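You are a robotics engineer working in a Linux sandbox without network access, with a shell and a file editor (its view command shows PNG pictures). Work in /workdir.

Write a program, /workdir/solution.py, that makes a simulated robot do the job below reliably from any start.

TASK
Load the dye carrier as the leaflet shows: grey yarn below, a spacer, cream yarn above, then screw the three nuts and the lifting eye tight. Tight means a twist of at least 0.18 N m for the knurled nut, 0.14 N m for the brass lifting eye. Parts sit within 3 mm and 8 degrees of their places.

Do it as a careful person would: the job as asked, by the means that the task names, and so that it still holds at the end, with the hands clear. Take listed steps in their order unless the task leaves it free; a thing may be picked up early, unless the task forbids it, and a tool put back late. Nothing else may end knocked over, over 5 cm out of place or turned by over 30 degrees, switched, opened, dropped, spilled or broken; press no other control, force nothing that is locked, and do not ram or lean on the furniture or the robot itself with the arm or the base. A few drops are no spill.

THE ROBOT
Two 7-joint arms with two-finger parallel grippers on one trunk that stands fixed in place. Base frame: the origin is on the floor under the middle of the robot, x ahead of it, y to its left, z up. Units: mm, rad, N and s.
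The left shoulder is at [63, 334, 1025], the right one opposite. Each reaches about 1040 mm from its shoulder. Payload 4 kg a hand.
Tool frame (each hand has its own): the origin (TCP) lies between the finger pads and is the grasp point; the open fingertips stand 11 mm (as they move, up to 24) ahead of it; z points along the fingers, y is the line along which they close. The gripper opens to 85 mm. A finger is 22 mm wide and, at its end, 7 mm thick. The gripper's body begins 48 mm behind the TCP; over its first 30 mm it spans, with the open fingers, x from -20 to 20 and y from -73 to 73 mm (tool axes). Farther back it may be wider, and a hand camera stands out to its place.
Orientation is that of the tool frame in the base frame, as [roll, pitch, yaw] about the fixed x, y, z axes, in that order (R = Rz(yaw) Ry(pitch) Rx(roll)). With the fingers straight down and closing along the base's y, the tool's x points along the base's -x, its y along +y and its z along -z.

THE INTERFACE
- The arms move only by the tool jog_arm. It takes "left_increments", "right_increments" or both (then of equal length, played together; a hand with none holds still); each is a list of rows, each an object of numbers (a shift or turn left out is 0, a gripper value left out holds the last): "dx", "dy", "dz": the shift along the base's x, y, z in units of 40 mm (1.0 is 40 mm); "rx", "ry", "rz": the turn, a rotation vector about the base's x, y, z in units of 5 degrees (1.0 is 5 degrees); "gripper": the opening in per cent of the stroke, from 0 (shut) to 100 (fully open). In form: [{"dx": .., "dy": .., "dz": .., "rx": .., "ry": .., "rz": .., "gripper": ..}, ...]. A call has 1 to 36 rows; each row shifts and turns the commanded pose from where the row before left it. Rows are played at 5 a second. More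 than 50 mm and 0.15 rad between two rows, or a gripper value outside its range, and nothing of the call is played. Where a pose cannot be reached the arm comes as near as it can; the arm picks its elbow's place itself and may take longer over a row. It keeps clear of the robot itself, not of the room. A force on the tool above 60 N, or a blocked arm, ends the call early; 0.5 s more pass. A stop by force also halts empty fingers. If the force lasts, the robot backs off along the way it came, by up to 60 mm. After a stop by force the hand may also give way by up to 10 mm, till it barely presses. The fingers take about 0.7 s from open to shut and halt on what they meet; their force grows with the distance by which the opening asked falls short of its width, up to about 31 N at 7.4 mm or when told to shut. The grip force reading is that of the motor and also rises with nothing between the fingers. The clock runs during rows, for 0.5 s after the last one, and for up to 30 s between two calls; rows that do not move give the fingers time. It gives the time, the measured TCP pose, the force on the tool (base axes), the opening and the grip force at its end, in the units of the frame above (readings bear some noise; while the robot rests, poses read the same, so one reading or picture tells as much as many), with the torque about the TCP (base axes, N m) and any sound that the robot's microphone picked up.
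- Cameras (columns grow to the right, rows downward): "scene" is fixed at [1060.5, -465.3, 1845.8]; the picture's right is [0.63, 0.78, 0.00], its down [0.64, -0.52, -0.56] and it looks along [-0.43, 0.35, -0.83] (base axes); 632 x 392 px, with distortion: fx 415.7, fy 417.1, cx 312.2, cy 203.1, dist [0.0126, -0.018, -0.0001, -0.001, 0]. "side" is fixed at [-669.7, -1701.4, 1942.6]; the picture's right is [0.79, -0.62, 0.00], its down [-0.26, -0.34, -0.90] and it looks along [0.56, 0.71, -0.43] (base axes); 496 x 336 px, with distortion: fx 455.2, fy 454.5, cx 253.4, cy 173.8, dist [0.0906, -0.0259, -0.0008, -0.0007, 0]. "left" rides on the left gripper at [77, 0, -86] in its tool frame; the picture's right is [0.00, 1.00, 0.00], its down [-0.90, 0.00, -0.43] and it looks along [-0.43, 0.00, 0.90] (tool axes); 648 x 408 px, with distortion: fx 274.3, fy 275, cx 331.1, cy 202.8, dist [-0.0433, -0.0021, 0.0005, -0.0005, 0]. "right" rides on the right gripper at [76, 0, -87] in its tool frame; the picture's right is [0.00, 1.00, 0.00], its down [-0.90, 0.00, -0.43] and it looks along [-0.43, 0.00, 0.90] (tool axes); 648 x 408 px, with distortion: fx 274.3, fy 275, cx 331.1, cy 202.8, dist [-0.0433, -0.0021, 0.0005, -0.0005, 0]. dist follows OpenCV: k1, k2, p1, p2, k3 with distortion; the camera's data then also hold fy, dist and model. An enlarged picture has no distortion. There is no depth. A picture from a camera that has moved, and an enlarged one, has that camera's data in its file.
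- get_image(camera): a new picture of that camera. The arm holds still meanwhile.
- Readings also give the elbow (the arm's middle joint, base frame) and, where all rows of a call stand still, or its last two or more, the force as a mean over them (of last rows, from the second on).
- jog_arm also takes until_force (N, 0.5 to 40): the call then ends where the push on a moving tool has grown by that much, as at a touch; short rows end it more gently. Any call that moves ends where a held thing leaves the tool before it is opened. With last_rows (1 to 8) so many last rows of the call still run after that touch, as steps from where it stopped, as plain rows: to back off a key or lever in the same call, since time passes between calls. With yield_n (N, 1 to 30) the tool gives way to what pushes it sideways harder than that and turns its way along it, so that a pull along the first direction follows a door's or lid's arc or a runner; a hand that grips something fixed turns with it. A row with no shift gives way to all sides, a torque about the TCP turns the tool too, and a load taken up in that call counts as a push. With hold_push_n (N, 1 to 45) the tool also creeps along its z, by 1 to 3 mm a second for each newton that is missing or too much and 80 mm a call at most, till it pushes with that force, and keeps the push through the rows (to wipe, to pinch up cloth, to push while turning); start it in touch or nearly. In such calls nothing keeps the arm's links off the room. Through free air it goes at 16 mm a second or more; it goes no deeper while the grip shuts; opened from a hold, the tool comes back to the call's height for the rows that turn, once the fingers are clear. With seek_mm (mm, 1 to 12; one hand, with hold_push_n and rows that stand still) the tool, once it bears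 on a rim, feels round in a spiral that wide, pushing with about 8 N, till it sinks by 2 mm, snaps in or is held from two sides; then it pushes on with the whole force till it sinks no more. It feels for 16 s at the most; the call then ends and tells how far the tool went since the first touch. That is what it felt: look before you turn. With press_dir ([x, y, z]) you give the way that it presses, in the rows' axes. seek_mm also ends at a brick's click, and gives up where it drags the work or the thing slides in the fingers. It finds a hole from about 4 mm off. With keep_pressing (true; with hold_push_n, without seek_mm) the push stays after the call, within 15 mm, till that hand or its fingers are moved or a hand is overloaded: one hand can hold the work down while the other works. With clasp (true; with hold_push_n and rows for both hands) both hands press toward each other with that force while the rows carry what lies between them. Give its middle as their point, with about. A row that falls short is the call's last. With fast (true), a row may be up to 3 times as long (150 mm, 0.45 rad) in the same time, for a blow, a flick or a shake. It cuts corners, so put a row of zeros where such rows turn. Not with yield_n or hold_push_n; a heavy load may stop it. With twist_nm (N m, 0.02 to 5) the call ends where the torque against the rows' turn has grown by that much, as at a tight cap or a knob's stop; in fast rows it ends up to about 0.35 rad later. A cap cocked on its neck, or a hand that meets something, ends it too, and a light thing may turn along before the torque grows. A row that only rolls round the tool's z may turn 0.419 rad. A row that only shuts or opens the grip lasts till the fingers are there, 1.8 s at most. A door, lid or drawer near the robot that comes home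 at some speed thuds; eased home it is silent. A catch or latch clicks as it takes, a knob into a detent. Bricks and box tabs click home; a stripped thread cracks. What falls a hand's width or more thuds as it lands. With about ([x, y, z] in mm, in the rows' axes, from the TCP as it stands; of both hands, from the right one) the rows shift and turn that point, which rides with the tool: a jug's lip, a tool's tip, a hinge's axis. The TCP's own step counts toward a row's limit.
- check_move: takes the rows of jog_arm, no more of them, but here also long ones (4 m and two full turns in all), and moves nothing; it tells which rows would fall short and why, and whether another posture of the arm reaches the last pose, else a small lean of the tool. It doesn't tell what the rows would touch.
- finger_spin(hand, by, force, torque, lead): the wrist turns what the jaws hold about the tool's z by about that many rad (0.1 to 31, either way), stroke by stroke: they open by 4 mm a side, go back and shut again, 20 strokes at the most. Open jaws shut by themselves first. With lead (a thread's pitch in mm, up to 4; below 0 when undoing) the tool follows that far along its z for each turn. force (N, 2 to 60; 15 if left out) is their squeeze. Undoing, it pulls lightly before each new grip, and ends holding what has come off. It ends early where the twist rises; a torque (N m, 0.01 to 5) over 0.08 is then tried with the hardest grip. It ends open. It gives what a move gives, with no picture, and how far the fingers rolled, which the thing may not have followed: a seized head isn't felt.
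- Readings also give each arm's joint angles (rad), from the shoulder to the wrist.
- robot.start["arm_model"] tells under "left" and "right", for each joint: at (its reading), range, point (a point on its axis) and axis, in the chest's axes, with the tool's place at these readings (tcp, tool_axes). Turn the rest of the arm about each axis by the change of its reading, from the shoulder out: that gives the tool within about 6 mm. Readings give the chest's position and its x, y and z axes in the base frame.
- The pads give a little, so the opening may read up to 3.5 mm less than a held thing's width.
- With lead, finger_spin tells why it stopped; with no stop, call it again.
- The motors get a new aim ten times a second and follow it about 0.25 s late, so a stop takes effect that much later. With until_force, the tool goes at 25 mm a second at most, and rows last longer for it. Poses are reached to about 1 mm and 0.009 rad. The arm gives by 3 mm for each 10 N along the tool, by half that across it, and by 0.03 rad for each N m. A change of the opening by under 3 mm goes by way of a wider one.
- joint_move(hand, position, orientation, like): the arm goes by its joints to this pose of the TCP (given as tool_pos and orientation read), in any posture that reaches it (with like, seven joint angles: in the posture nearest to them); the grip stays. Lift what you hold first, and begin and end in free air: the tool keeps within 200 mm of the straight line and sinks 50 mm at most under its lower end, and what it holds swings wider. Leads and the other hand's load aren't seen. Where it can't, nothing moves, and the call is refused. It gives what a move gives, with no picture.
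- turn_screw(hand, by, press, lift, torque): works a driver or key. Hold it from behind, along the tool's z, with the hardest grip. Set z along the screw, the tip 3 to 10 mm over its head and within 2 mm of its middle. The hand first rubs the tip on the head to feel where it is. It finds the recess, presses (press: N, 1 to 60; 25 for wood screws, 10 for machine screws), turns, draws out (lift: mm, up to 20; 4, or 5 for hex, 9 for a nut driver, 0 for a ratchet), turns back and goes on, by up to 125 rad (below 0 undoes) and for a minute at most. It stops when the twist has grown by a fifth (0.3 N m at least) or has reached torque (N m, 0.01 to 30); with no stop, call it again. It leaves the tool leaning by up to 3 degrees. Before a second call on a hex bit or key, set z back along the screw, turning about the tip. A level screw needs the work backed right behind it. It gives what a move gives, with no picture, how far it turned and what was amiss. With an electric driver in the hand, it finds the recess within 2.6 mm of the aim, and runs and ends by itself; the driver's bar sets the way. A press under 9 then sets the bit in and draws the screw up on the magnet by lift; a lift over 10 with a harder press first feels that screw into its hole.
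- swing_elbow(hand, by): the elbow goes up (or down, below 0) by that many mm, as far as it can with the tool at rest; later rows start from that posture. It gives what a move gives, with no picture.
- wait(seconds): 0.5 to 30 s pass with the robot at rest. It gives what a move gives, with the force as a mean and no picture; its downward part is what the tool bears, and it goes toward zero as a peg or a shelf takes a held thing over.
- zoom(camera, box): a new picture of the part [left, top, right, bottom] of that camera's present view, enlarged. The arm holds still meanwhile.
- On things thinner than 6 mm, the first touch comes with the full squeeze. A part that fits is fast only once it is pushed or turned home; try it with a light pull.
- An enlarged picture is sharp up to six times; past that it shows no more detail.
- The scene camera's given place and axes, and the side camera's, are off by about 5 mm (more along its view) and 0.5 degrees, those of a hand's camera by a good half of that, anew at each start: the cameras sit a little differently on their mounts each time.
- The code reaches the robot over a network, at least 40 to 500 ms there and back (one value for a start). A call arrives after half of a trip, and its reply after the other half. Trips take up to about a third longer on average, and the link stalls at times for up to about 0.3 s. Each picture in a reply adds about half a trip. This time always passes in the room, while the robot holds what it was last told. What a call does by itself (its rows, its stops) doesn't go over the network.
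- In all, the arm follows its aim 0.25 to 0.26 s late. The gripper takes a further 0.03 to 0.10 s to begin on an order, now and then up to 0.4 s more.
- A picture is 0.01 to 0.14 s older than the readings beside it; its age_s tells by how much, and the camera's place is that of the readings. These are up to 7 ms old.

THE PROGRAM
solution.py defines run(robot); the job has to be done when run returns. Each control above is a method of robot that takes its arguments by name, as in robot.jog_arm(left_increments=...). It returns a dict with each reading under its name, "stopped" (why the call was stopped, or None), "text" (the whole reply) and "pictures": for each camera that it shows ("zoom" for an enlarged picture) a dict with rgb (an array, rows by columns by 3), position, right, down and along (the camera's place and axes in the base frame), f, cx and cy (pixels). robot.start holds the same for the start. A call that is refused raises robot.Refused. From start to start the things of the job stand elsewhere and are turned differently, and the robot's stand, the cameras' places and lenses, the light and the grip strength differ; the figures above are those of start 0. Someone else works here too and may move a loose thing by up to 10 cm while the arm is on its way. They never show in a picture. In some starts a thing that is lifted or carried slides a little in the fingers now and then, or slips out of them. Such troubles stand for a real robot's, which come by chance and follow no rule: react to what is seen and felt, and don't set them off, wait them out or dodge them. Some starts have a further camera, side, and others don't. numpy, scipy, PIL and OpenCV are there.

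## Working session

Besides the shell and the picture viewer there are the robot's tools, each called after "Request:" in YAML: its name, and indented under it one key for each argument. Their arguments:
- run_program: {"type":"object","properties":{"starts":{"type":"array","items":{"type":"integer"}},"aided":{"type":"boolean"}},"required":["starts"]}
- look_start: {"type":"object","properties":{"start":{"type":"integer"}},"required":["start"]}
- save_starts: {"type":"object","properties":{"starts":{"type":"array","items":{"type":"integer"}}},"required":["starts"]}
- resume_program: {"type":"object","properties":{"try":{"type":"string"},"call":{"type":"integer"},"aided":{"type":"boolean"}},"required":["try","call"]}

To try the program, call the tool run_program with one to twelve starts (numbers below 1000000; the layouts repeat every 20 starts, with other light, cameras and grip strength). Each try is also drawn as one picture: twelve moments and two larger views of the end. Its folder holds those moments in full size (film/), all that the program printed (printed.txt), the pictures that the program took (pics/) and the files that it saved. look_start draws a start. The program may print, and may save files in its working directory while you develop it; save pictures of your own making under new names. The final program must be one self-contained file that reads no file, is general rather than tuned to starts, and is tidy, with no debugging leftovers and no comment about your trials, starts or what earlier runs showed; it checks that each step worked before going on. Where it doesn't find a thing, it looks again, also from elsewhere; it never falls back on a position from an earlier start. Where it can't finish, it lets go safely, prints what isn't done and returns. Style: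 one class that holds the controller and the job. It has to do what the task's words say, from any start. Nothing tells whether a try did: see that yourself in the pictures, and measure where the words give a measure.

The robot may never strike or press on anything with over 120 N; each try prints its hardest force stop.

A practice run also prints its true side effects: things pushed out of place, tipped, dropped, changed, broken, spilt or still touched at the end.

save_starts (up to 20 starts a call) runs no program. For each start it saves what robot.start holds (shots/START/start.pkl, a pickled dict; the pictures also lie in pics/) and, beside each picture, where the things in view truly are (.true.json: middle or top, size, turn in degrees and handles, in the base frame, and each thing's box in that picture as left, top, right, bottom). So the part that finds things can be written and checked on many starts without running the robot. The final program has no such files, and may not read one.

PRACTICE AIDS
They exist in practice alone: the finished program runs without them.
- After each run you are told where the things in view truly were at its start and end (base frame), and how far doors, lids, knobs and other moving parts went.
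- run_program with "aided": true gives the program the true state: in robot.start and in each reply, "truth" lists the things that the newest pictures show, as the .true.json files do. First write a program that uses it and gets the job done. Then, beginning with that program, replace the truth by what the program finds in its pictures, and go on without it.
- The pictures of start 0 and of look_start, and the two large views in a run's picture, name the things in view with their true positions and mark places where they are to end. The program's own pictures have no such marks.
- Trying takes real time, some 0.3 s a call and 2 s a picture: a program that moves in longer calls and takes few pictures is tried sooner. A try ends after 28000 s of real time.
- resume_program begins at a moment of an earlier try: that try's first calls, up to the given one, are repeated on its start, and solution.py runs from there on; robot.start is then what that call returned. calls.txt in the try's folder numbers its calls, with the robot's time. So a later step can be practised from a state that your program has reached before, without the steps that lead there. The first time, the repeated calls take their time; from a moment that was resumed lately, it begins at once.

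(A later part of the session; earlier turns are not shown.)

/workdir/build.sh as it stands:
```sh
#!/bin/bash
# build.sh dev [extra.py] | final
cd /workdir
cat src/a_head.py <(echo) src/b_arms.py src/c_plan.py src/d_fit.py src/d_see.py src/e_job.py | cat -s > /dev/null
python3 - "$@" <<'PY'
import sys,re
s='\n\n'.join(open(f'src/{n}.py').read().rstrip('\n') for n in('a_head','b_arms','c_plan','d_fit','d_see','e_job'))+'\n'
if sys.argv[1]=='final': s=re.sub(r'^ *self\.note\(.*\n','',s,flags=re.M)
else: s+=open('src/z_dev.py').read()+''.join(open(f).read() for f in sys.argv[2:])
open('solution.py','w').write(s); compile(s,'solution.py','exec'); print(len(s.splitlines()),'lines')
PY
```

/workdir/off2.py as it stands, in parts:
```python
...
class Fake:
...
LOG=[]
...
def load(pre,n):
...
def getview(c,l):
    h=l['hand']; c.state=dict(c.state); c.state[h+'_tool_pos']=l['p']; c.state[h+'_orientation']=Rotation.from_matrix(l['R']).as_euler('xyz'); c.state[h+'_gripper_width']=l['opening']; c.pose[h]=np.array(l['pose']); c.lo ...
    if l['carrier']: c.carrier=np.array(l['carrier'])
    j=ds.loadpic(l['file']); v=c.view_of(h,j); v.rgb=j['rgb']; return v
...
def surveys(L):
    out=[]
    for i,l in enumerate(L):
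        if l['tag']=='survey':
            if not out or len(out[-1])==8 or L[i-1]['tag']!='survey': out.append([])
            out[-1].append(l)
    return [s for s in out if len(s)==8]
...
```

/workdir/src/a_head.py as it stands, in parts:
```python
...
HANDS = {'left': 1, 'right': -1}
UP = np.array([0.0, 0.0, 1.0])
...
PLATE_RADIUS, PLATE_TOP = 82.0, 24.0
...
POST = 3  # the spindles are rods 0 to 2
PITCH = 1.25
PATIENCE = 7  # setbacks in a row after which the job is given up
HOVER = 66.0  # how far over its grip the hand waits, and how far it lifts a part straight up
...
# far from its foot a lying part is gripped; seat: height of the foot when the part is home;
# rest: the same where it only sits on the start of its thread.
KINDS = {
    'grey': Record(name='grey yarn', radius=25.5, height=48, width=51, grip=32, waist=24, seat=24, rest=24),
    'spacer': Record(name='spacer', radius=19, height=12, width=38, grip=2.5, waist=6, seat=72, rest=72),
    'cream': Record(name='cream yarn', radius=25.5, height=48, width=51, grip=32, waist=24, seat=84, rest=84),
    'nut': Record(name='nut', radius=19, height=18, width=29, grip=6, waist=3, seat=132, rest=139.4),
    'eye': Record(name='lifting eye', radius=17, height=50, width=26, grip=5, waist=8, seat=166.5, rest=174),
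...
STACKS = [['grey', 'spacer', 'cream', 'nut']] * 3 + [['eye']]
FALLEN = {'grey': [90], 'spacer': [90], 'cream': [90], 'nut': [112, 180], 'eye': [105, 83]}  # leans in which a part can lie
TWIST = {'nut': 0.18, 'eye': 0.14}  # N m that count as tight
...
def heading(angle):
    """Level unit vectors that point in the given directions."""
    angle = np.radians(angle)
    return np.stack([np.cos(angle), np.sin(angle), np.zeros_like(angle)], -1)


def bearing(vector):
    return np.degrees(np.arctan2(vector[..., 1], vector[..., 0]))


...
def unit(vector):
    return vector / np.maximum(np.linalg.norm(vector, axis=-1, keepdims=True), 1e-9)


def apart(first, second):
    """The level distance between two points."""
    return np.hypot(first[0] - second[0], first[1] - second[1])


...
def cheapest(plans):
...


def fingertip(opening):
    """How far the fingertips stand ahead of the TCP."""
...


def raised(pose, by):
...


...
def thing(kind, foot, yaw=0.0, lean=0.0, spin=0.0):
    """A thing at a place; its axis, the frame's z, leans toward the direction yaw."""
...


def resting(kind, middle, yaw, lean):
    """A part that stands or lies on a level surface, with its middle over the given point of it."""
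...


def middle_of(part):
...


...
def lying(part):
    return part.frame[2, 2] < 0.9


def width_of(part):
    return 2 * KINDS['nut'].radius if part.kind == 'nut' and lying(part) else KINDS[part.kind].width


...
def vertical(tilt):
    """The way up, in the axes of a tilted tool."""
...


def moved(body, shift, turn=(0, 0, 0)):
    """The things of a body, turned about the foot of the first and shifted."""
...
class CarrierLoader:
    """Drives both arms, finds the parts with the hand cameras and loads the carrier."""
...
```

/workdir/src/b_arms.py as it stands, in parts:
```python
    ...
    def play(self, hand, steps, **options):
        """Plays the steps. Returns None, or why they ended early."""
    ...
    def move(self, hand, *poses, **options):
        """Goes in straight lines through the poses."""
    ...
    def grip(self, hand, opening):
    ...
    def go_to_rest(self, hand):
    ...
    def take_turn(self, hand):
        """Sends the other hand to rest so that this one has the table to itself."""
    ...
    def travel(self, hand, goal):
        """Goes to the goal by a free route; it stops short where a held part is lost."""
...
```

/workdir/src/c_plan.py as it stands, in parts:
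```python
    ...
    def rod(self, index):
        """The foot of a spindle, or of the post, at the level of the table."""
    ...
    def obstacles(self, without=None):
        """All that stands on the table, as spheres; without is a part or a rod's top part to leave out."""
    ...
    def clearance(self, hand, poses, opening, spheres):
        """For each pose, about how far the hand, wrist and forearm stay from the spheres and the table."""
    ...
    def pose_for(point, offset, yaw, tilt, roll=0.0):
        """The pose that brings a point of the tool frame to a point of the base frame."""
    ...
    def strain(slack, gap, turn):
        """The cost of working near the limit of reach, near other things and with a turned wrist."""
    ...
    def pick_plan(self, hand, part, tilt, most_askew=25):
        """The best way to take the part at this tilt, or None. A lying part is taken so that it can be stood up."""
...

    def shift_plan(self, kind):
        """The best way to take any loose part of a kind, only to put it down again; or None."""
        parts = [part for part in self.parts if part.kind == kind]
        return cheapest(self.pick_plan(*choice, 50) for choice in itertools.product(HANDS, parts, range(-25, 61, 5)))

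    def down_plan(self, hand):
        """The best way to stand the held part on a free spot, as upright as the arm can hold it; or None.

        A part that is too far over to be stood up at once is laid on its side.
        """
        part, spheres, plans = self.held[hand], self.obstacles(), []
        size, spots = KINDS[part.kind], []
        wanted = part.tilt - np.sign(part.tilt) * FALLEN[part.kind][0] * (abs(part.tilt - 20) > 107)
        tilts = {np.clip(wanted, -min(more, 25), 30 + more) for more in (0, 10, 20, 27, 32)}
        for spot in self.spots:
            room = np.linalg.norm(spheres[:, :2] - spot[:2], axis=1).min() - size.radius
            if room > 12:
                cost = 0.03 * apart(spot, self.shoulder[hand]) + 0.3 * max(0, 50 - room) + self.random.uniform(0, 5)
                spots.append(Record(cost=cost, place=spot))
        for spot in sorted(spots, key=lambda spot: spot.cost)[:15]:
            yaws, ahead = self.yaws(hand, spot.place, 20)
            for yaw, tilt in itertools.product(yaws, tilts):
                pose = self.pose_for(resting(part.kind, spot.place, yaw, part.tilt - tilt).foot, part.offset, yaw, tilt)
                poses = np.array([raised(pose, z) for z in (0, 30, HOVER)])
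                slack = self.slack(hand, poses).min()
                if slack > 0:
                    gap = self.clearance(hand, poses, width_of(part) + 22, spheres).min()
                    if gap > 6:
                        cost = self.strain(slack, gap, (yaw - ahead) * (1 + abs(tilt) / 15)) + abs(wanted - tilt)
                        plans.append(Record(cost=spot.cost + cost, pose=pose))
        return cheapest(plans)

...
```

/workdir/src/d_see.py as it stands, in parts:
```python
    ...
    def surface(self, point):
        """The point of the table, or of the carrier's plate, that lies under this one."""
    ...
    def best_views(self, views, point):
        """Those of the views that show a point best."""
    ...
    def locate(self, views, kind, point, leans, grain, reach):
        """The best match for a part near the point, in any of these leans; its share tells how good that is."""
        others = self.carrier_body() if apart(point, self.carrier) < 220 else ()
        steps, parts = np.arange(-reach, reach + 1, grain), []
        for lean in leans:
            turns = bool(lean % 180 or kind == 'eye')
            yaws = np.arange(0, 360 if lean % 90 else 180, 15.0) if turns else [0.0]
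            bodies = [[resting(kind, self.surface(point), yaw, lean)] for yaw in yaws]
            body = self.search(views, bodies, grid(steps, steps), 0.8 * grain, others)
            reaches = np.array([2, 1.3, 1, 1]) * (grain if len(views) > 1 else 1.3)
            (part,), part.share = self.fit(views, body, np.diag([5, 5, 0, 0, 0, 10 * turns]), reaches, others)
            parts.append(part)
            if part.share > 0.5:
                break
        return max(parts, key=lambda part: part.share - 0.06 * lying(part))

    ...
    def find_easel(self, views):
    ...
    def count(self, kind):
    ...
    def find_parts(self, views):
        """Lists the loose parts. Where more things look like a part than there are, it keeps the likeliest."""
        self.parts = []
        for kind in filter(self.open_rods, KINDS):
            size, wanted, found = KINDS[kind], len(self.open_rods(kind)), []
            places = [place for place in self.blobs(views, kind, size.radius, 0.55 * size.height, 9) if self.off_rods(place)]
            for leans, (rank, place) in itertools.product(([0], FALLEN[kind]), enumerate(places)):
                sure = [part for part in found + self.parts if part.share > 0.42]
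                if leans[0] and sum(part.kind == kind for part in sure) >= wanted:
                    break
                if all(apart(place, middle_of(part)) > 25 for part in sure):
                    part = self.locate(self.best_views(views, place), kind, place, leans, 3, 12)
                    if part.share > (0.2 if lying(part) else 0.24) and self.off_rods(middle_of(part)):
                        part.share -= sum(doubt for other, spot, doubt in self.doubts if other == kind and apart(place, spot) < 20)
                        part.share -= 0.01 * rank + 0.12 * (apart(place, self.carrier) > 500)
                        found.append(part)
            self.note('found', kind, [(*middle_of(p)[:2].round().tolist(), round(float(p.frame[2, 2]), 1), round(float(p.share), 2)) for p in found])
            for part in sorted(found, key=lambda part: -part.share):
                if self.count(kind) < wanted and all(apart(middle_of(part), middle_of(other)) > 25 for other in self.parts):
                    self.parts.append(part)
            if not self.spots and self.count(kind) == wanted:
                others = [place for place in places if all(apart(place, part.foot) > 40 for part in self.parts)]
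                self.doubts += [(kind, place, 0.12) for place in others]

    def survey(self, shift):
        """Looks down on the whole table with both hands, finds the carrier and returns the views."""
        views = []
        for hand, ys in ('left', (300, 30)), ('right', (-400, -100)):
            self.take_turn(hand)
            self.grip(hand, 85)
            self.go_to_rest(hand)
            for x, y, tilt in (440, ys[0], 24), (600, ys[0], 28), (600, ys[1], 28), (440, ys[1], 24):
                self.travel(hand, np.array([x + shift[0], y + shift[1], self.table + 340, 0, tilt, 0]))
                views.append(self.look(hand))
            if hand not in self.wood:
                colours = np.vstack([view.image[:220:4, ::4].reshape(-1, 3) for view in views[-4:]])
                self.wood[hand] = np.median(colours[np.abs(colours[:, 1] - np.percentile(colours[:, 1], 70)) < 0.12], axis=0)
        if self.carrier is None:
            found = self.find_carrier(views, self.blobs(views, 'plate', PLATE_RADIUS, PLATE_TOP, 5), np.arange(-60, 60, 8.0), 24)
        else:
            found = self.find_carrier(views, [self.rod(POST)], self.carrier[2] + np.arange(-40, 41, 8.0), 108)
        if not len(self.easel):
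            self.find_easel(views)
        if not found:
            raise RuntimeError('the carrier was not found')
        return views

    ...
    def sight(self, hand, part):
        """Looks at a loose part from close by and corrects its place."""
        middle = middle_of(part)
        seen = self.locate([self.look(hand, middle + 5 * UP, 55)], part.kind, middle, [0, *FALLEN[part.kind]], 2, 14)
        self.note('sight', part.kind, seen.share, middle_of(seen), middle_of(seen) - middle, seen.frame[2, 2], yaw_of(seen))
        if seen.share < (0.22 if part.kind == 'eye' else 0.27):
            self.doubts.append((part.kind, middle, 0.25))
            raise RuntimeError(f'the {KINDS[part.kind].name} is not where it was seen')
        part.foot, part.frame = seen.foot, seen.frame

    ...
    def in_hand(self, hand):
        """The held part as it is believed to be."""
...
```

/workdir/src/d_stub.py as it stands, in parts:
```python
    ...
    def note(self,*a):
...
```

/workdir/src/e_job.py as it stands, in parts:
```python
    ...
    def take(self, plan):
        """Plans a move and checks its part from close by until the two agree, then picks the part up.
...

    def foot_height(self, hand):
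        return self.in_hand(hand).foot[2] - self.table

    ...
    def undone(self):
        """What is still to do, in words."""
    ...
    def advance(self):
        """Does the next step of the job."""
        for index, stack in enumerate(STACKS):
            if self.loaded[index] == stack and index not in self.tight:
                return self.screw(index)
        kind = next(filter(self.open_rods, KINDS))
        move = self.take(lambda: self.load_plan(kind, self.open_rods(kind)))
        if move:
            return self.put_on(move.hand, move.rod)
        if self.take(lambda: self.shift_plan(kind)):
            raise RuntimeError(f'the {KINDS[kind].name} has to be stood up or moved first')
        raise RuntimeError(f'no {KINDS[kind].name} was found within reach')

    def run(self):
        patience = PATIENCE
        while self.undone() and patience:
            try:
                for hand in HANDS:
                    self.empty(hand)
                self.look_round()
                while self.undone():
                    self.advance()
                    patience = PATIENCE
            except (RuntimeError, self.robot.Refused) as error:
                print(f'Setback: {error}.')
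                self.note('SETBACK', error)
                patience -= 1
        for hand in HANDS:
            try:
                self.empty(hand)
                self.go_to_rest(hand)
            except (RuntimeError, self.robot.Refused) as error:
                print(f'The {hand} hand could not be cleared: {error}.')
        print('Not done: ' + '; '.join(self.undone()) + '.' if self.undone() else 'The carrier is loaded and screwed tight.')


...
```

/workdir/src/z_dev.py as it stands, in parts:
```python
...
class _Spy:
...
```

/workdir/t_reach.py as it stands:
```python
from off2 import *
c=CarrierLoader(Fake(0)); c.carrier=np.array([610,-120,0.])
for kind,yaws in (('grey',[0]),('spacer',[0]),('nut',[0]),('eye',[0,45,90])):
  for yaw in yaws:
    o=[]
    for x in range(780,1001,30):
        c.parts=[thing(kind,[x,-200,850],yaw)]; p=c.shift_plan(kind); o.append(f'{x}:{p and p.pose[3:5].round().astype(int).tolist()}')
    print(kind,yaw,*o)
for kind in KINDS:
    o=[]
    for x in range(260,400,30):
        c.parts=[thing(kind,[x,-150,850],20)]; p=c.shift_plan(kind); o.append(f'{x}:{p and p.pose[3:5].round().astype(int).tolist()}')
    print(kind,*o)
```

View /tmp/a.png

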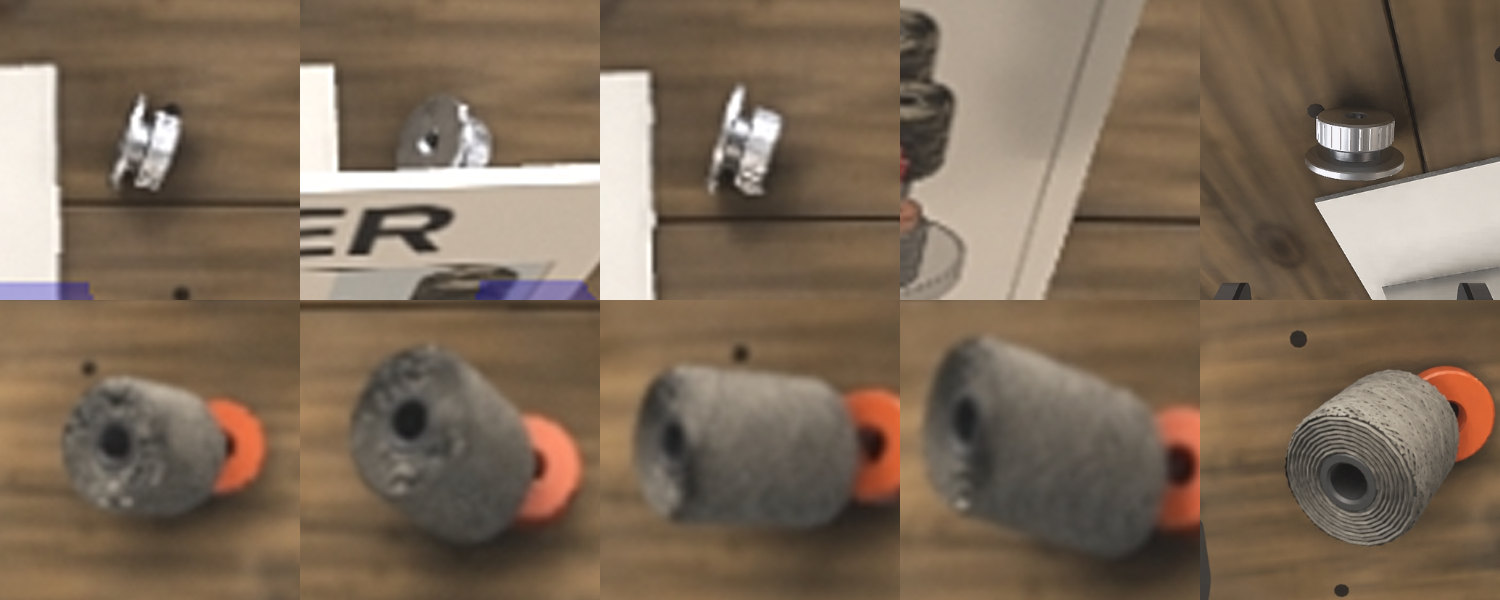

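```bash
cd /workdir; python3 - <<'PY'
p='src/c_plan.py'; s=open(p).read()
old=s[s.index('    def shift_plan(self, kind):'):s.index('    def down_plan(')]
new='''    def shift_plan(self, parts):
        """The best way to take one of these parts, only to put it down again; or None."""
        return cheapest(self.pick_plan(*choice, 50) for choice in itertools.product(HANDS, parts, range(-25, 61, 5)))

    def push_plans(self, part, shift):
        """The ways in which shut fingers can push a part over the table by this shift."""
        size, spheres, floor = KINDS[part.kind], self.obstacles(without=part), self.surface(middle_of(part))
        path = floor + np.linspace(0, 1, 6)[:, None] * shift
        room = np.linalg.norm((spheres[spheres[:, 2] > floor[2], :3] - path[:, None])[..., :2], axis=2).min(1)
        if room.min() < min(room[0], size.radius + 3) - 1:
            return
        everything, stroke = self.obstacles(), np.r_[shift + 8 * unit(shift), 0, 0, 0]
        for hand, tilt in itertools.product(HANDS, range(-20, 71, 15)):
            point = floor + UP * (5 + 11 * abs(vertical(tilt)[0])) - unit(shift) * (size.radius + 16 + 8 * lying(part))
            yaws, ahead = self.yaws(hand, point, 20)
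            for yaw in yaws:
                start = self.pose_for(point, np.array([0, 0, fingertip(0)]), yaw, tilt)
                down, along = np.linspace(raised(start, HOVER), start, 4), np.linspace(start, start + stroke, 5)
                slack = self.slack(hand, np.vstack([down, along])).min()
                if slack > 0:
                    gap = min(self.clearance(hand, down, 0, everything).min(), self.clearance(hand, along, 0, spheres).min())
                    if gap > 2:
                        cost = self.strain(slack, gap, yaw - ahead) + 0.1 * abs(tilt) + 0.3 * np.linalg.norm(shift)
                        yield Record(cost=cost, hand=hand, part=part, poses=[down[0], start, along[-1]])

    def shove_plan(self, parts):
        """The best way to push one of these parts to a place where it can be gripped; or None."""
        plans = []
        for part, length, angle in itertools.product(parts, (40, 80), np.arange(0, 360, 20.0)):
            shift = length * heading(angle)
            plan = cheapest(self.push_plans(part, shift))
            if plan:
                plans.append((plan, moved([part], shift)))
        for plan, pushed in sorted(plans, key=lambda pair: pair[0].cost):
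            self.parts = [part for part in self.parts if part is not plan.part]
            gripped = self.shift_plan(pushed)
            self.parts.append(plan.part)
            if gripped:
                return plan
        return None

'''
s=s.replace(old,new); open(p,'w').write(s)
PY
cat > /tmp/r.py <<'EOF'
import sys; sys.path.insert(0,'/workdir')
from off2 import *
for pre,n,kind in ('020',102,'eye'),('019',40,'cream'),('019',45,'grey'),('019',46,'grey'):
    c,L=load(pre,n); S=surveys(L)[-1]; views=[getview(c,l) for l in S]; c.spots=[0]; c.find_easel(views); c.find_parts(views)
    parts=[p for p in c.parts if p.kind==kind]; t=time.time()
    p=c.shove_plan(parts); print(n,middle_of(parts[0]),p and (p.hand,p.cost,p.poses[1],p.poses[2]-p.poses[1]),time.time()-t)
c,L=load('019',55); S=surveys(L)[1]; views=[getview(c,l) for l in S]; P=np.array([663,260,850.]); bv=c.best_views(views,P)
l=[l for l in L if l['tag']=='sight' and l['t']>200][0]; v=getview(c,l)
for lean in 0,20,27,32,38,45,90:
    q=c.locate(bv,'grey',P,[lean],3,12); r=c.locate([v],'grey',middle_of(q),[lean],2,14); print(lean,q.share,middle_of(q),r.share,middle_of(r))
EOF
python3 /tmp/r.py
```

```text
102 [ 708.26 -158.97  875.02] ('right', np.float64(38.29622888578403), array([ 683.94, -195.72,  880.64,   93.52,   40.  ,    0.  ]), array([36.77, 30.85,  0.  ,  0.  ,  0.  ,  0.  ])) 2.256805896759033
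40 [780.41 -72.62 875.2 ] None 3.731342077255249
45 [639.31  11.36 898.  ] None 0.9851408004760742
46 [666.47 -63.98 899.2 ] None 1.9263489246368408
0 0.28259445193281457 [663.53 266.97 874.  ] 0.2258457052313506 [670.45 258.7  874.  ]
20 0.5008015053406026 [663.63 262.15 879.48] 0.3789550795421688 [662.95 261.79 879.48]
27 0.5529682989589974 [663.11 261.39 881.22] 0.5195544322426559 [663.11 261.23 881.22]
32 0.4945888229970362 [662.82 260.52 882.18] 0.36082808341875594 [663.27 261.41 882.18]
38 0.4121305205192426 [662.66 260.27 883.01] 0.2808696138981133 [662.7  261.99 883.01]
45 0.36301220994344074 [662.77 259.82 883.52] 0.2679246722601047 [661.84 262.68 883.52]
90 0.2721551225955303 [662.62 262.51 875.2 ] 0.22190123525371394 [659.44 266.1  875.2 ]
```

```bash
cd /workdir; python3 - <<'PY'
p='src/c_plan.py'; s=open(p).read()
s=s.replace("""        everything, stroke = self.obstacles(), np.r_[shift + 8 * unit(shift), 0, 0, 0]
        for hand, tilt in itertools.product(HANDS, range(-20, 71, 15)):
            point = floor + UP * (5 + 11 * abs(vertical(tilt)[0])) - unit(shift) * (size.radius + 16 + 8 * lying(part))
""","""        everything, stroke = self.obstacles(), np.r_[shift + 8 * unit(shift), 0, 0, 0]
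        for hand, tilt, back in itertools.product(HANDS, range(-20, 71, 15), (14, 26, 40)):
            point = floor + UP * (0.5 * size.radius + 11 * abs(vertical(tilt)[0])) - unit(shift) * (size.radius + back)
""")
open(p,'w').write(s)
PY
python3 /tmp/r.py | head -4
cat > /tmp/cov.py <<'EOF'
import sys; sys.path.insert(0,'/workdir')
from off2 import *
rng=np.random.default_rng(1); c=CarrierLoader(Fake(0)); res=[]
for k in range(130):
    c.carrier=np.array([rng.choice([560,610,660]),rng.choice([-170,-120,-70,-20,30]),0.]); kind=rng.choice(list(KINDS),p=np.array([3,3,3,3,1])/13); i=list(KINDS).index(kind); n=rng.integers(3)
    c.loaded=[STACKS[0][:i+(j<n)] for j in rng.permutation(3)]+[[]]
    lean=0 if rng.uniform()<(.8 if kind=='spacer' else .45) else FALLEN[kind][0]
    while True:
        p=np.r_[c.carrier[:2]+rng.normal(size=2)*[110,150],850]
        if apart(p,c.carrier)>82+KINDS[kind].radius+5*bool(lean) and p[0]>330: break
    part=resting(kind,p,rng.uniform(0,360),lean); c.parts=[part]
    r='grip' if c.shift_plan([part]) else 'shove' if c.shove_plan([part]) else 'none'
    res.append(r)
    if r!='grip': print(r,kind,lean,p[:2].round(),(p[:2]-c.carrier[:2]).round(),round(float(bearing(part.frame[:,2]))),flush=True)
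print({r:res.count(r) for r in set(res)})
EOF
timeout 560 python3 /tmp/cov.py
```

```text
102 [ 708.26 -158.97  875.02] ('right', np.float64(35.33192548331654), array([ 687.47, -216.04,  881.42,   92.05,   55.  ,    0.  ]), array([44.  , 76.21,  0.  ,  0.  ,  0.  ,  0.  ])) 6.311896800994873
40 [780.41 -72.62 875.2 ] None 8.16068434715271
45 [639.31  11.36 898.  ] None 3.0717992782592773
46 [666.47 -63.98 899.2 ] None 4.991542339324951
shove eye 105 [ 567. -118.] [-93. -48.] -112
shove eye 0 [635. -15.] [ 25. 105.] 0
shove spacer 0 [ 659. -102.] [99. 18.] 0
shove grey 90 [ 586. -280.] [  26. -110.] 179
shove nut 0 [715. -12.] [105. -42.] 0
shove cream 90 [517. -49.] [-93.  71.] 78
shove grey 90 [ 782. -129.] [ 122. -109.] -69
shove nut 112 [ 765. -156.] [105. -36.] 84
shove grey 90 [628. 102.] [ 18. 122.] 173
{'grip': 121, 'shove': 9}
```

```bash
cd /workdir; sed -i 's/c.shift_plan(kind)/c.shift_plan(c.parts)/g' t_reach.py; python3 t_reach.py; grep -A14 "^689.3 move ('nut'" runs/019_start42/log.txt | cut -c1-200; python3 - <<'PY'
import glob,re,collections,ast
# false candidates with a high share, over all surveys
C=collections.Counter()
for d in glob.glob('runs/019_*')+glob.glob('runs/020_*')+glob.glob('runs/018_*'):
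    for l in open(d+'/log.txt'):
        m=re.match(r'\S+ found (\w+) (.*)',l)
        if m:
            for x,y,z,s in ast.literal_eval(m[2]):
                if .2<s<.36: C[m[1],'lie' if z<.9 else 'up',int(x//50*50)]+=1
for k in sorted(C): print(k,C[k],end='; ')
PY
```

```text
grey 0 780:[10, 15] 810:[10, 20] 840:[9, 25] 870:[9, 30] 900:[9, 35] 930:[9, 40] 960:[8, 45] 990:[8, 50]
spacer 0 780:[10, 15] 810:[10, 20] 840:[9, 25] 870:[9, 30] 900:[9, 35] 930:[9, 40] 960:[8, 45] 990:[8, 50]
nut 0 780:[10, 15] 810:[10, 20] 840:[9, 25] 870:[9, 30] 900:[9, 35] 930:[9, 40] 960:[8, 45] 990:[8, 50]
eye 0 780:[70, 25] 810:[70, 40] 840:[59, 40] 870:[59, 50] 900:[49, 45] 930:[49, 55] 960:[48, 60] 990:None
eye 45 780:[-40, 20] 810:[-40, 30] 840:[-41, 40] 870:[-41, 50] 900:[-31, 45] 930:[-21, 45] 960:[-12, 50] 990:[-2, 50]
eye 90 780:[0, 15] 810:[0, 20] 840:[-1, 25] 870:[-1, 30] 900:[-1, 35] 930:[-1, 40] 960:[-2, 45] 990:[-2, 50]
grey 260:[42, 0] 290:[38, 0] 320:[35, 0] 350:[32, 0] 380:[29, 0]
spacer 260:[42, 0] 290:[38, 0] 320:[35, 0] 350:[32, 0] 380:[29, 0]
cream 260:[42, 0] 290:[38, 0] 320:[35, 0] 350:[32, 0] 380:[29, 0]
nut 260:[42, 0] 290:[38, 0] 320:[35, 0] 350:[32, 0] 380:[29, 0]
eye 260:[112, 0] 290:[108, 0] 320:[105, 0] 350:[112, 0] 380:[109, 0]
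689.3 move ('nut', 'right', None, array([ 751., -476.,  878., -121.,  -25.,    0.]))
701.5 sight nut 0.27 [ 754.13 -471.96  857.79] [-0.05 -1.4   0.  ] -1.0 0.0
708.5 picked 54.2 8.87
709.8 SETBACK the nut did not come up with the hand
741.4 find_carrier 0.42 [ 611.02 -119.07  849.99] 0.26
741.4 found nut [(550.0, -736.0, 1.0, 0.14), (550.0, -727.0, -1.0, 0.24), (717.0, -556.0, -0.4, 0.17), (746.0, -339.0, -1.0, 0.15), (755.0, -471.0, -1.0, 0.3), (953.0, 296.0, -0.4, 0.13), (932.0, -328
741.4 found eye [(479.0, 166.0, 1.0, 0.47)]
741.4 move None
741.4 move ('nut', 'right', None, array([ 751., -476.,  878., -131.,  -25.,    0.]))
754.3 sight nut 0.17 [ 763.12 -462.73  858.99] [8.22 8.16 1.2 ] 1.0 0.0
754.3 SETBACK the nut is not where it was seen
785.9 find_carrier 0.43 [ 610.92 -119.06  849.99] 0.48
785.9 found nut [(550.0, -736.0, 1.0, 0.12), (941.0, -652.0, 1.0, 0.16), (754.0, -475.0, 1.0, -0.04), (971.0, 224.0, 1.0, 0.21), (549.0, -727.0, -1.0, 0.24), (717.0, -555.0, -0.4, 0.18), (939.0, -648.
785.9 found eye [(480.0, 166.0, 1.0, 0.47)]
785.9 move None
('cream', 'lie', 500) 2; ('cream', 'lie', 600) 1; ('cream', 'lie', 800) 7; ('cream', 'lie', 950) 1; ('cream', 'lie', 1000) 1; ('cream', 'up', 750) 4; ('eye', 'lie', 400) 5; ('eye', 'lie', 450) 11; ('eye', 'lie', 500) 15; ('eye', 'lie', 550) 5; ('eye', 'lie', 700) 1; ('eye', 'lie', 750) 1; ('eye', 'up', 400) 9; ('eye', 'up', 450) 8; ('eye', 'up', 500) 3; ('eye', 'up', 550) 1; ('grey', 'lie', 200) 1; ('grey', 'lie', 250) 5; ('grey', 'lie', 300) 1; ('grey', 'lie', 550) 1; ('grey', 'lie', 600) 2; ('grey', 'lie', 650) 3; ('grey', 'lie', 700) 1; ('grey', 'lie', 900) 1; ('grey', 'up', 250) 2; ('grey', 'up', 500) 1; ('grey', 'up', 600) 4; ('grey', 'up', 650) 1; ('grey', 'up', 700) 1; ('grey', 'up', 950) 1; ('grey', 'up', 1000)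 1; ('nut', 'lie', 500) 1; ('nut', 'lie', 550) 4; ('nut', 'lie', 600) 1; ('nut', 'lie', 750) 5; ('nut', 'lie', 900) 5; ('nut', 'lie', 950) 2; ('nut', 'up', 450) 3; ('nut', 'up', 500) 7; ('nut', 'up', 550) 17; ('nut', 'up', 600) 4; ('nut', 'up', 900) 1; ('nut', 'up', 950) 2; ('nut', 'up', 1000) 1; ('spacer', 'lie', 550) 1; ('spacer', 'lie', 600) 1; ('spacer', 'lie', 650) 8; ('spacer', 'lie', 700) 7; ('spacer', 'up', 550) 1; ('spacer', 'up', 600) 1; ('spacer', 'up', 650) 3; ('spacer', 'up', 700) 4; 
```

```bash
cd /workdir; python3 - <<'PY'
import glob,re,collections
G=collections.defaultdict(list)
for d in sorted(glob.glob('runs/01[4-9]_*')+glob.glob('runs/020_*')):
    try: L=open(d+'/log.txt').read().splitlines()
    except: continue
    for i,l in enumerate(L):
        m=re.match(r'\S+ sight (\w+) (\S+) \[.*\] (\S+) (\S+)$',l)
        if m and i+2<len(L):
            ok='picked' in L[i+1] and 'did not come up' not in L[i+2]
            if 'move' in L[i+1]: continue
            z=float(m[3]); G[m[1],'up' if z>.9 else 'over' if z<-.9 else 'lie',ok].append(float(m[2]))
for k in sorted(G): print(k,len(G[k]),sorted(G[k])[:10])
PY
```

```text
('cream', 'lie', True) 1 [0.34]
('cream', 'up', True) 142 [0.33, 0.35, 0.4, 0.42, 0.42, 0.43, 0.44, 0.44, 0.45, 0.45]
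('eye', 'lie', False) 1 [0.44]
('eye', 'lie', True) 5 [0.32, 0.33, 0.44, 0.45, 0.46]
('eye', 'up', False) 3 [0.0, 0.31, 0.41]
('eye', 'up', True) 52 [0.3, 0.31, 0.32, 0.33, 0.35, 0.36, 0.36, 0.38, 0.38, 0.39]
('grey', 'lie', False) 1 [0.24]
('grey', 'lie', True) 7 [0.27, 0.29, 0.36, 0.41, 0.43, 0.44, 0.48]
('grey', 'up', False) 4 [0.03, 0.04, 0.08, 0.23]
('grey', 'up', True) 165 [0.45, 0.47, 0.48, 0.48, 0.49, 0.51, 0.51, 0.51, 0.52, 0.52]
('nut', 'lie', False) 3 [0.13, 0.15, 0.19]
('nut', 'lie', True) 3 [0.35, 0.44, 0.46]
('nut', 'over', False) 3 [0.19, 0.24, 0.27]
('nut', 'over', True) 13 [0.33, 0.37, 0.38, 0.39, 0.39, 0.41, 0.42, 0.43, 0.44, 0.44]
('nut', 'up', False) 6 [0.17, 0.19, 0.22, 0.62, 0.63, 0.65]
('nut', 'up', True) 143 [0.56, 0.57, 0.57, 0.57, 0.58, 0.58, 0.58, 0.58, 0.58, 0.58]
('spacer', 'lie', True) 2 [0.3, 0.64]
('spacer', 'up', False) 8 [0.61, 0.68, 0.72, 0.73, 0.73, 0.74, 0.75, 0.75]
('spacer', 'up', True) 147 [0.41, 0.47, 0.5, 0.54, 0.55, 0.55, 0.56, 0.56, 0.56, 0.57]
```

```bash
cd /workdir; python3 - <<'PY'
p='src/c_plan.py'; s=open(p).read()
old=s[s.index('    def push_plans(self'):s.index('    def down_plan(')]
new='''    def push_plan(self, part, shift):
        """The best way for shut fingers to push a part over the table by this shift, or None."""
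        size, spheres, floor = KINDS[part.kind], self.obstacles(without=part), self.surface(middle_of(part))
        room = [apart(spheres[spheres[:, 2] > floor[2]].T, floor + share * shift).min() for share in np.linspace(0, 1, 6)]
        if min(room) < min(room[0], size.radius + 3) - 1:
            return None
        everything, plans = self.obstacles(), []
        for hand, tilt, back in itertools.product(HANDS, range(-20, 71, 15), (6, 18, 30)):
            height = min(size.radius, size.height) / 2 + 11 * abs(vertical(tilt)[0])
            point = floor + UP * height - unit(shift) * (size.radius + 8 + back)
            yaws, ahead = self.yaws(hand, point, 20)
            for yaw in yaws:
                start = self.pose_for(point, np.array([0, 0, fingertip(0)]), yaw, tilt)
                end = start + np.r_[shift + back * unit(shift), 0, 0, 0]
                down, along = np.linspace(raised(start, HOVER), start, 4), np.linspace(start, end, 6)
                slack = self.slack(hand, np.vstack([down, along])).min()
                if slack > 0:
                    gap = min(self.clearance(hand, down, 0, everything).min(), self.clearance(hand, along, 0, spheres).min())
                    cost = self.strain(slack, gap, yaw - ahead) + 0.1 * abs(tilt) + 0.3 * apart(start, end)
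                    plans.append(Record(cost=cost, hand=hand, shift=shift, start=start, end=end) if gap > 2 else None)
        return cheapest(plans)

    def shove_plan(self, part):
        """The best push that brings a part to a place where it can be gripped, or None."""
        plans = [self.push_plan(part, length * way) for length in (40, 80) for way in heading(np.arange(0, 360, 20.0))]
        for plan in sorted(filter(None, plans), key=lambda plan: plan.cost):
            part.foot += plan.shift
            gripped = self.shift_plan([part])
            part.foot -= plan.shift
            if gripped:
                return plan
        return None

'''
s=s.replace(old,new); open(p,'w').write(s)

p='src/e_job.py'; s=open(p).read()
s=s.replace('''    def foot_height(self, hand):''','''    def shove(self, part):
        """Pushes a part that cannot be gripped to a better place. Returns whether there was a way to do that."""
        plan = self.shove_plan(part)
        self.note('shove', part.kind, middle_of(part), plan)
        if not plan:
            return False
        self.take_turn(plan.hand)
        self.grip(plan.hand, 0)
        self.travel(plan.hand, raised(plan.start, HOVER))
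        if not self.move(plan.hand, plan.start, until_force=4):
            self.move(plan.hand, plan.end, until_force=4)
            self.move(plan.hand, plan.start)
        self.move(plan.hand, raised(plan.start, HOVER))
        return True

    def foot_height(self, hand):''')
s=s.replace('''        if self.take(lambda: self.shift_plan(kind)):
            raise RuntimeError(f'the {KINDS[kind].name} has to be stood up or moved first')
''','''        parts = [part for part in self.parts if part.kind == kind]
        if self.take(lambda: self.shift_plan(parts)) or any(part.share > 0.32 and self.shove(part) for part in parts):
            raise RuntimeError(f'the {KINDS[kind].name} has to be stood up or moved first')
        self.doubts += [(kind, middle_of(part), 0.1) for part in parts if part.share < 0.42]
''')
open(p,'w').write(s)

p='src/d_see.py'; s=open(p).read()
s=s.replace("if seen.share < (0.22 if part.kind == 'eye' else 0.27):","if seen.share < KINDS[part.kind].match:")
s=s.replace("""            self.grip(hand, 85)
            self.go_to_rest(hand)
""","""            self.go_to_rest(hand)
            self.grip(hand, 85)
""")
s=s.replace("0.55 * size.height, 9)","0.55 * size.height, 14)")
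open(p,'w').write(s)

p='src/a_head.py'; s=open(p).read()
s=s.replace("# rest: the same where it only sits on the start of its thread.","# rest: the same where it only sits on the start of its thread; match: how much of its outline\n# a close look has to find.")
for k,m in ('grey',.26),('spacer',.27),('cream',.26),('nut',.32),('eye',.22):
    import re
    s=re.sub(rf"(    '{k}': Record\(.*rest=[\d.]+)\)",rf"\1, match={m})",s)
s=s.replace("FALLEN = {'grey': [90], 'spacer': [90], 'cream': [90], 'nut': [112, 180], 'eye': [105, 83]}  # leans in which a part can lie",
"# Leans in which a fallen part can come to rest, on the table or against another thing.\nFALLEN = {'grey': [90, 29], 'spacer': [90], 'cream': [90, 29], 'nut': [112, 180], 'eye': [105, 83]}")
s=s.replace("PATIENCE = 7 ","PATIENCE = 10 ")
open(p,'w').write(s)
PY
sed -n 24,48p src/a_head.py; sed -i 's/c.shove_plan(parts)/c.shove_plan(parts[0])/; s/p.poses\[1\],p.poses\[2\]-p.poses\[1\]/p.start,p.shift/' /tmp/r.py; python3 /tmp/r.py | head -4; cat t_surv.py
```

```text
SPINDLE_CIRCLE, SPINDLE_TIP, POST_TIP = 50.0, 145.0, 178.0
POST = 3  # the spindles are rods 0 to 2
PITCH = 1.25
PATIENCE = 10  # setbacks in a row after which the job is given up
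HOVER = 66.0  # how far over its grip the hand waits, and how far it lifts a part straight up

# width: between the pads; grip: height of the fingertips over a standing part's foot; waist: how
# far from its foot a lying part is gripped; seat: height of the foot when the part is home;
# rest: the same where it only sits on the start of its thread; match: how much of its outline
# a close look has to find.
KINDS = {
    'grey': Record(name='grey yarn', radius=25.5, height=48, width=51, grip=32, waist=24, seat=24, rest=24, match=0.26),
    'spacer': Record(name='spacer', radius=19, height=12, width=38, grip=2.5, waist=6, seat=72, rest=72, match=0.27),
    'cream': Record(name='cream yarn', radius=25.5, height=48, width=51, grip=32, waist=24, seat=84, rest=84, match=0.26),
    'nut': Record(name='nut', radius=19, height=18, width=29, grip=6, waist=3, seat=132, rest=139.4, match=0.32),
    'eye': Record(name='lifting eye', radius=17, height=50, width=26, grip=5, waist=8, seat=166.5, rest=174, match=0.22),
}
STACKS = [['grey', 'spacer', 'cream', 'nut']] * 3 + [['eye']]
# Leans in which a fallen part can come to rest, on the table or against another thing.
FALLEN = {'grey': [90, 29], 'spacer': [90], 'cream': [90, 29], 'nut': [112, 180], 'eye': [105, 83]}
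TWIST = {'nut': 0.18, 'eye': 0.14}  # N m that count as tight
TWIST_MARGIN = 1.4

# Round things as drums (radius, bottom, top) on one axis; a negative radius is a bore.
DRUMS = {
102 [ 708.26 -158.97  875.02] ('right', np.float64(39.77902160645624), array([ 685.76, -198.7 ,  881.42,   93.6 ,   55.  ,    0.  ]), array([30.64, 25.71,  0.  ])) 6.013204097747803
40 [780.41 -72.62 875.2 ] None 8.343604803085327
45 [639.31  11.36 898.  ] None 2.901663064956665
46 [666.47 -63.98 899.2 ] None 4.698175430297852
from off import *
exec(sys.argv[1] if len(sys.argv)>1 else '')
ims=[]
for n in ds.STARTS:
    L=ds.run(n); c=make(n); V=[getview(c,l) for l in L[:8]]
    for h in HANDS: c.wood[h]=woodof([v for v in V if v.hand==h])
    T={t['name']+str(t['centre']):t for l in L[:8] for t in l['truth']}.values()
    tc=[truecar(l) for l in L[:8] if truecar(l) is not None][0]; t0=time.time()
    c.find_carrier(V,c.blobs(V,'plate',82,21,3),np.arange(-60,60,8.)); d=c.debug; t1=time.time()
    e=c.find_easel(V); te=[t for t in T if t['name']=='leaflet'][0]
    print(n,'carrier',c.carrier-tc,np.array(d),'easel',None if e is None else (e.foot[:2]-te['centre'][:2],round(yaw_of(e)-te['yaw']-90,1)),round(c.debug,2),'t %.1f %.1f'%(t1-t0,time.time()-t1))
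    if n==0: ims=[draw(c,v,[e or thing('easel',[*te['centre'][:2],850],te['yaw']+90)]) for v in V[:6]]
tile(ims,3)
```

```bash
cd /workdir; cat > /tmp/reg.py <<'EOF'
import sys,re; sys.path.insert(0,'/workdir')
from off2 import *
for d in sorted(glob.glob(f'runs/{sys.argv[1]}_*')):
    n=int(d.split('start')[1])
    try: c,L=load(sys.argv[1],n)
    except AssertionError as e: print(n,'skip',e); continue
    log=open(d+'/log.txt').read().splitlines(); out=[]
    for l in L:
        if l['tag']=='sight':
            ln=[x for x in log if x.startswith(f"{l['t']} sight")][0]; kind=ln.split()[2]
            if kind in('grey','cream') and float(ln.split()[3])<.53:
                mid=np.array(re.findall(r'\[(.*?)\]',ln)[0].split(),float); v=getview(c,l)
                a=c.locate([v],kind,mid,[0],2,14); b=c.locate([v],kind,mid,[29],2,14); out.append(f"{a.share:.2f}/{b.share:.2f}")
    S=surveys(L)[0]; views=[getview(c,l) for l in S]; c.carrier=np.array([l for l in L if l['tag']=='sight'][0]['carrier']); c.spots=[]; c.doubts=[]; t=time.time(); c.find_parts(views)
    print(n,len(c.parts),'lying',sum(map(lying,c.parts)),'min %.2f'%min(p.share for p in c.parts),len(c.doubts),'%.0fs'%(time.time()-t),*out,flush=True)
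EOF
(timeout 570 python3 /tmp/reg.py 020 > /tmp/o1 2>&1 &  timeout 570 python3 /tmp/reg.py 018 > /tmp/o2 2>&1; wait); cat /tmp/o1 /tmp/o2
```

```text
100 13 lying 0 min 0.44 33 3s 0.49/0.40
101 13 lying 0 min 0.48 33 3s
102 13 lying 1 min 0.28 34 11s 0.47/0.19
103 13 lying 0 min 0.41 36 4s 0.49/0.26 0.51/0.42
104 13 lying 0 min 0.41 33 6s 0.52/0.43
105 13 lying 0 min 0.41 31 13s 0.48/0.38 0.49/0.42
106 13 lying 0 min 0.47 32 3s 0.44/0.41 0.47/0.34 0.40/0.25
107 13 lying 0 min 0.45 34 3s 0.45/0.24 0.50/0.36
108 13 lying 0 min 0.45 33 3s 0.49/0.39
109 13 lying 0 min 0.46 34 3s 0.52/0.36 0.50/0.40 0.51/0.37
116 13 lying 0 min 0.39 34 7s 0.48/0.39 0.48/0.42
136 13 lying 0 min 0.49 33 3s 0.50/0.39
25 13 lying 0 min 0.39 32 7s 0.44/0.43 0.47/0.43
29 13 lying 0 min 0.40 32 8s 0.52/0.39
31 13 lying 0 min 0.41 35 7s
32 13 lying 0 min 0.41 34 6s 0.51/0.33 0.48/0.36
33 13 lying 0 min 0.32 30 6s 0.50/0.41 0.48/0.39
34 13 lying 0 min 0.39 33 6s 0.51/0.45 0.51/0.28 0.52/0.32 0.52/0.41
35 13 lying 0 min 0.47 35 3s 0.47/0.39 0.50/0.34 0.48/0.36
36 13 lying 0 min 0.45 31 3s 0.49/0.43 0.52/0.36
37 13 lying 0 min 0.44 33 3s 0.49/0.33 0.52/0.36
38 13 lying 0 min 0.45 34 3s
39 13 lying 0 min 0.39 33 11s 0.33/0.34 0.35/0.26 0.42/0.30
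48 13 lying 0 min 0.42 34 6s 0.51/0.42
```

```bash
cd /workdir; sed -i 's/key=lambda part: part.share - 0.06 \* lying(part))/key=lambda part: part.share - lying(part) * (0.06 + 0.1 * max(0, part.frame[2, 2])))/' src/d_see.py; grep -n "found\|SETBACK" runs/020_start102/log.txt | head -12 | cut -c1-250; cat > /tmp/r2.py <<'EOF'
import sys,re; sys.path.insert(0,'/workdir')
from off2 import *
c,L=load('020',102); S=surveys(L)[0]; views=[getview(c,l) for l in S]; c.carrier=np.array([l for l in L if l['tag']=='sight'][0]['carrier']); c.spots=[]; c.find_parts(views)
for a in LOG: print(*a)
EOF
python3 /tmp/r2.py | cut -c1-300
```

```text
7:77.7 found grey [(697.0, 47.0, 1.0, 0.51), (562.0, 161.0, 1.0, 0.47), (727.0, 229.0, 1.0, 0.4), (726.0, 228.0, 0.0, 0.24), (1012.0, 462.0, 0.0, 0.15), (948.0, 273.0, 0.0, 0.08), (300.0, -263.0, 0.0, 0.29)]
8:77.7 found spacer [(685.0, 136.0, 1.0, 0.6), (610.0, 66.0, 1.0, 0.62), (476.0, -36.0, 1.0, 0.58)]
9:77.7 found cream [(620.0, -543.0, 1.0, 0.53), (669.0, -334.0, 1.0, 0.54), (474.0, -198.0, 1.0, 0.49)]
10:77.7 found nut [(736.0, -232.0, 1.0, 0.49), (757.0, -128.0, 1.0, 0.51), (550.0, -737.0, 1.0, 0.26), (560.0, -344.0, 1.0, 0.52)]
11:77.7 found eye [(478.0, 165.0, 1.0, 0.29), (471.0, 160.0, 0.1, 0.29), (758.0, -724.0, 0.1, 0.08)]
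314:831.2 SETBACK the lifting eye is not on the carrier
316:861.6 found eye [(709.0, -159.0, 1.0, 0.42)]
319:861.6 SETBACK no lifting eye was found within reach
321:891.9 found eye [(709.0, -158.0, 1.0, 0.43)]
324:891.9 SETBACK no lifting eye was found within reach
326:920.4 found eye [(709.0, -158.0, 1.0, 0.41), (718.0, -153.0, 0.1, 0.31), (756.0, -725.0, 0.1, -0.03)]
329:920.4 SETBACK no lifting eye was found within reach
found grey [(697.0, 47.0, 1.0, 0.51), (562.0, 161.0, 1.0, 0.47), (727.0, 229.0, 1.0, 0.4), (726.0, 228.0, 0.0, 0.24), (1011.0, 461.0, 0.9, 0.37), (948.0, 273.0, 0.0, 0.08), (301.0, -263.0, 0.0, 0.24), (304.0, 197.0, 0.0, 0.18), (986.0, -75.0, 0.0, 0.15), (237.0, -383.0, 0.9, 0.17)]
found spacer [(685.0, 136.0, 1.0, 0.6), (610.0, 66.0, 1.0, 0.62), (476.0, -36.0, 1.0, 0.58)]
found cream [(620.0, -543.0, 1.0, 0.54), (669.0, -334.0, 1.0, 0.54), (474.0, -198.0, 1.0, 0.49)]
found nut [(736.0, -232.0, 1.0, 0.49), (757.0, -128.0, 1.0, 0.51), (550.0, -737.0, 1.0, 0.26), (560.0, -344.0, 1.0, 0.51), (755.0, -478.0, 1.0, 0.15)]
found eye [(478.0, 165.0, 1.0, 0.28), (471.0, 160.0, 0.1, 0.28), (758.0, -724.0, 0.1, 0.08)]
```

```bash
cd /workdir; python3 - <<'PY'
p='src/a_head.py'; s=open(p).read()
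s=s.replace('''def width_of(part):''','''def handicap(part):
    """How much better than a standing part a fallen one has to match the pictures."""
    return lying(part) * (0.06 + 0.1 * max(0, part.frame[2, 2]))


def width_of(part):''')
open(p,'w').write(s)
p='src/d_see.py'; s=open(p).read()
s=s.replace("part.share - lying(part) * (0.06 + 0.1 * max(0, part.frame[2, 2])))","part.share - handicap(part))")
s=s.replace("part.share -= 0.01 * rank + 0.12 * (apart(place, self.carrier) > 500)","part.share -= handicap(part) + 0.01 * rank + 0.12 * (apart(place, self.carrier) > 500)")
open(p,'w').write(s)
p='src/e_job.py'; s=open(p).read()
s=s.replace("part.share > 0.32 and","part.share > 0.28 and")
open(p,'w').write(s)
PY
python3 /tmp/r2.py | cut -c1-300
cat > src/z_place.py <<'EOF'

CAP = 760
def run(robot):
    spy = _Spy(robot); spy.job = job = CarrierLoader(spy)
    rng = np.random.default_rng(int(abs(robot.start['left_tool_pos'][0] * 10 + robot.start['right_tool_pos'][1] * 1000)))
    when = set(rng.choice(np.arange(2, 13), 2, replace=False).tolist()); n = [0]; armed = [False]
    pick, travel = job.pick, job.travel
    def pick2(hand, part, pose):
        pick(hand, part, pose); armed[0] = n[0] in when; n[0] += 1
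    def travel2(hand, goal):
        if armed[0] and job.held[hand]:
            armed[0] = False; part = job.held[hand]; size = KINDS[part.kind]; spheres = job.obstacles()
            for _ in range(40):
                spot = job.rod(POST) + heading(rng.uniform(0, 360)) * (PLATE_RADIUS + size.radius + rng.uniform(3, 10))
                if any(apart(spot, p.foot) < 60 for p in job.parts): continue
                test = thing(part.kind, spot, rng.uniform(0, 180))
                if _ < 12 and job.shift_plan([test]): continue
                best = None
                for z in range(5, 110, 15):
                    for yaw in job.yaws(hand, spot, 20)[0]:
                        pose = job.pose_for(spot + UP * z, part.offset, yaw, part.tilt)
                        ps = np.array([pose, raised(pose, 60), raised(pose, 110)])
                        if job.slack(hand, ps).min() > 0 and job.clearance(hand, ps, size.width + 12, spheres).min() > 4: best = pose; break
                    if best is not None: break
                if best is None: continue
                travel(hand, raised(best, 110)); job.move(hand, best, until_force=4)
                print('INJECT', round(job.state['time_s']), part.kind, job.in_hand(hand).foot.round(), _); job.note('INJECT', part.kind)
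                job.play(hand, [size.width + 12, None, None, None]); job.move(hand, raised(best, 110)); job.play(hand, [0, None])
                return
        travel(hand, goal)
    job.pick, job.travel = pick2, travel2
    job.screw = job.tight.add
    try: job.run()
    except _Cap: print('CAP', job.undone())
    print('time', job.state['time_s'], 'cpu', round(_time.process_time()))
EOF
sed -i 's/CAP = 760/CAP = 1200/' src/z_place.py; ./build.sh dev src/z_place.py
```

```text
found grey [(697.0, 47.0, 1.0, 0.51), (562.0, 161.0, 1.0, 0.47), (727.0, 229.0, 1.0, 0.4), (726.0, 228.0, 0.0, 0.18), (1011.0, 461.0, 0.9, 0.22), (948.0, 273.0, 0.0, 0.02), (301.0, -263.0, 0.0, 0.18), (304.0, 197.0, 0.0, 0.12), (986.0, -75.0, 0.0, 0.09), (237.0, -383.0, 0.9, 0.02)]
found spacer [(685.0, 136.0, 1.0, 0.6), (610.0, 66.0, 1.0, 0.62), (476.0, -36.0, 1.0, 0.58)]
found cream [(620.0, -543.0, 1.0, 0.54), (669.0, -334.0, 1.0, 0.54), (474.0, -198.0, 1.0, 0.49)]
found nut [(736.0, -232.0, 1.0, 0.49), (757.0, -128.0, 1.0, 0.51), (550.0, -737.0, 1.0, 0.26), (560.0, -344.0, 1.0, 0.51), (755.0, -478.0, 1.0, 0.15)]
found eye [(478.0, 165.0, 1.0, 0.28), (471.0, 160.0, 0.1, 0.21), (758.0, -724.0, 0.1, 0.0)]
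1465 lines
```

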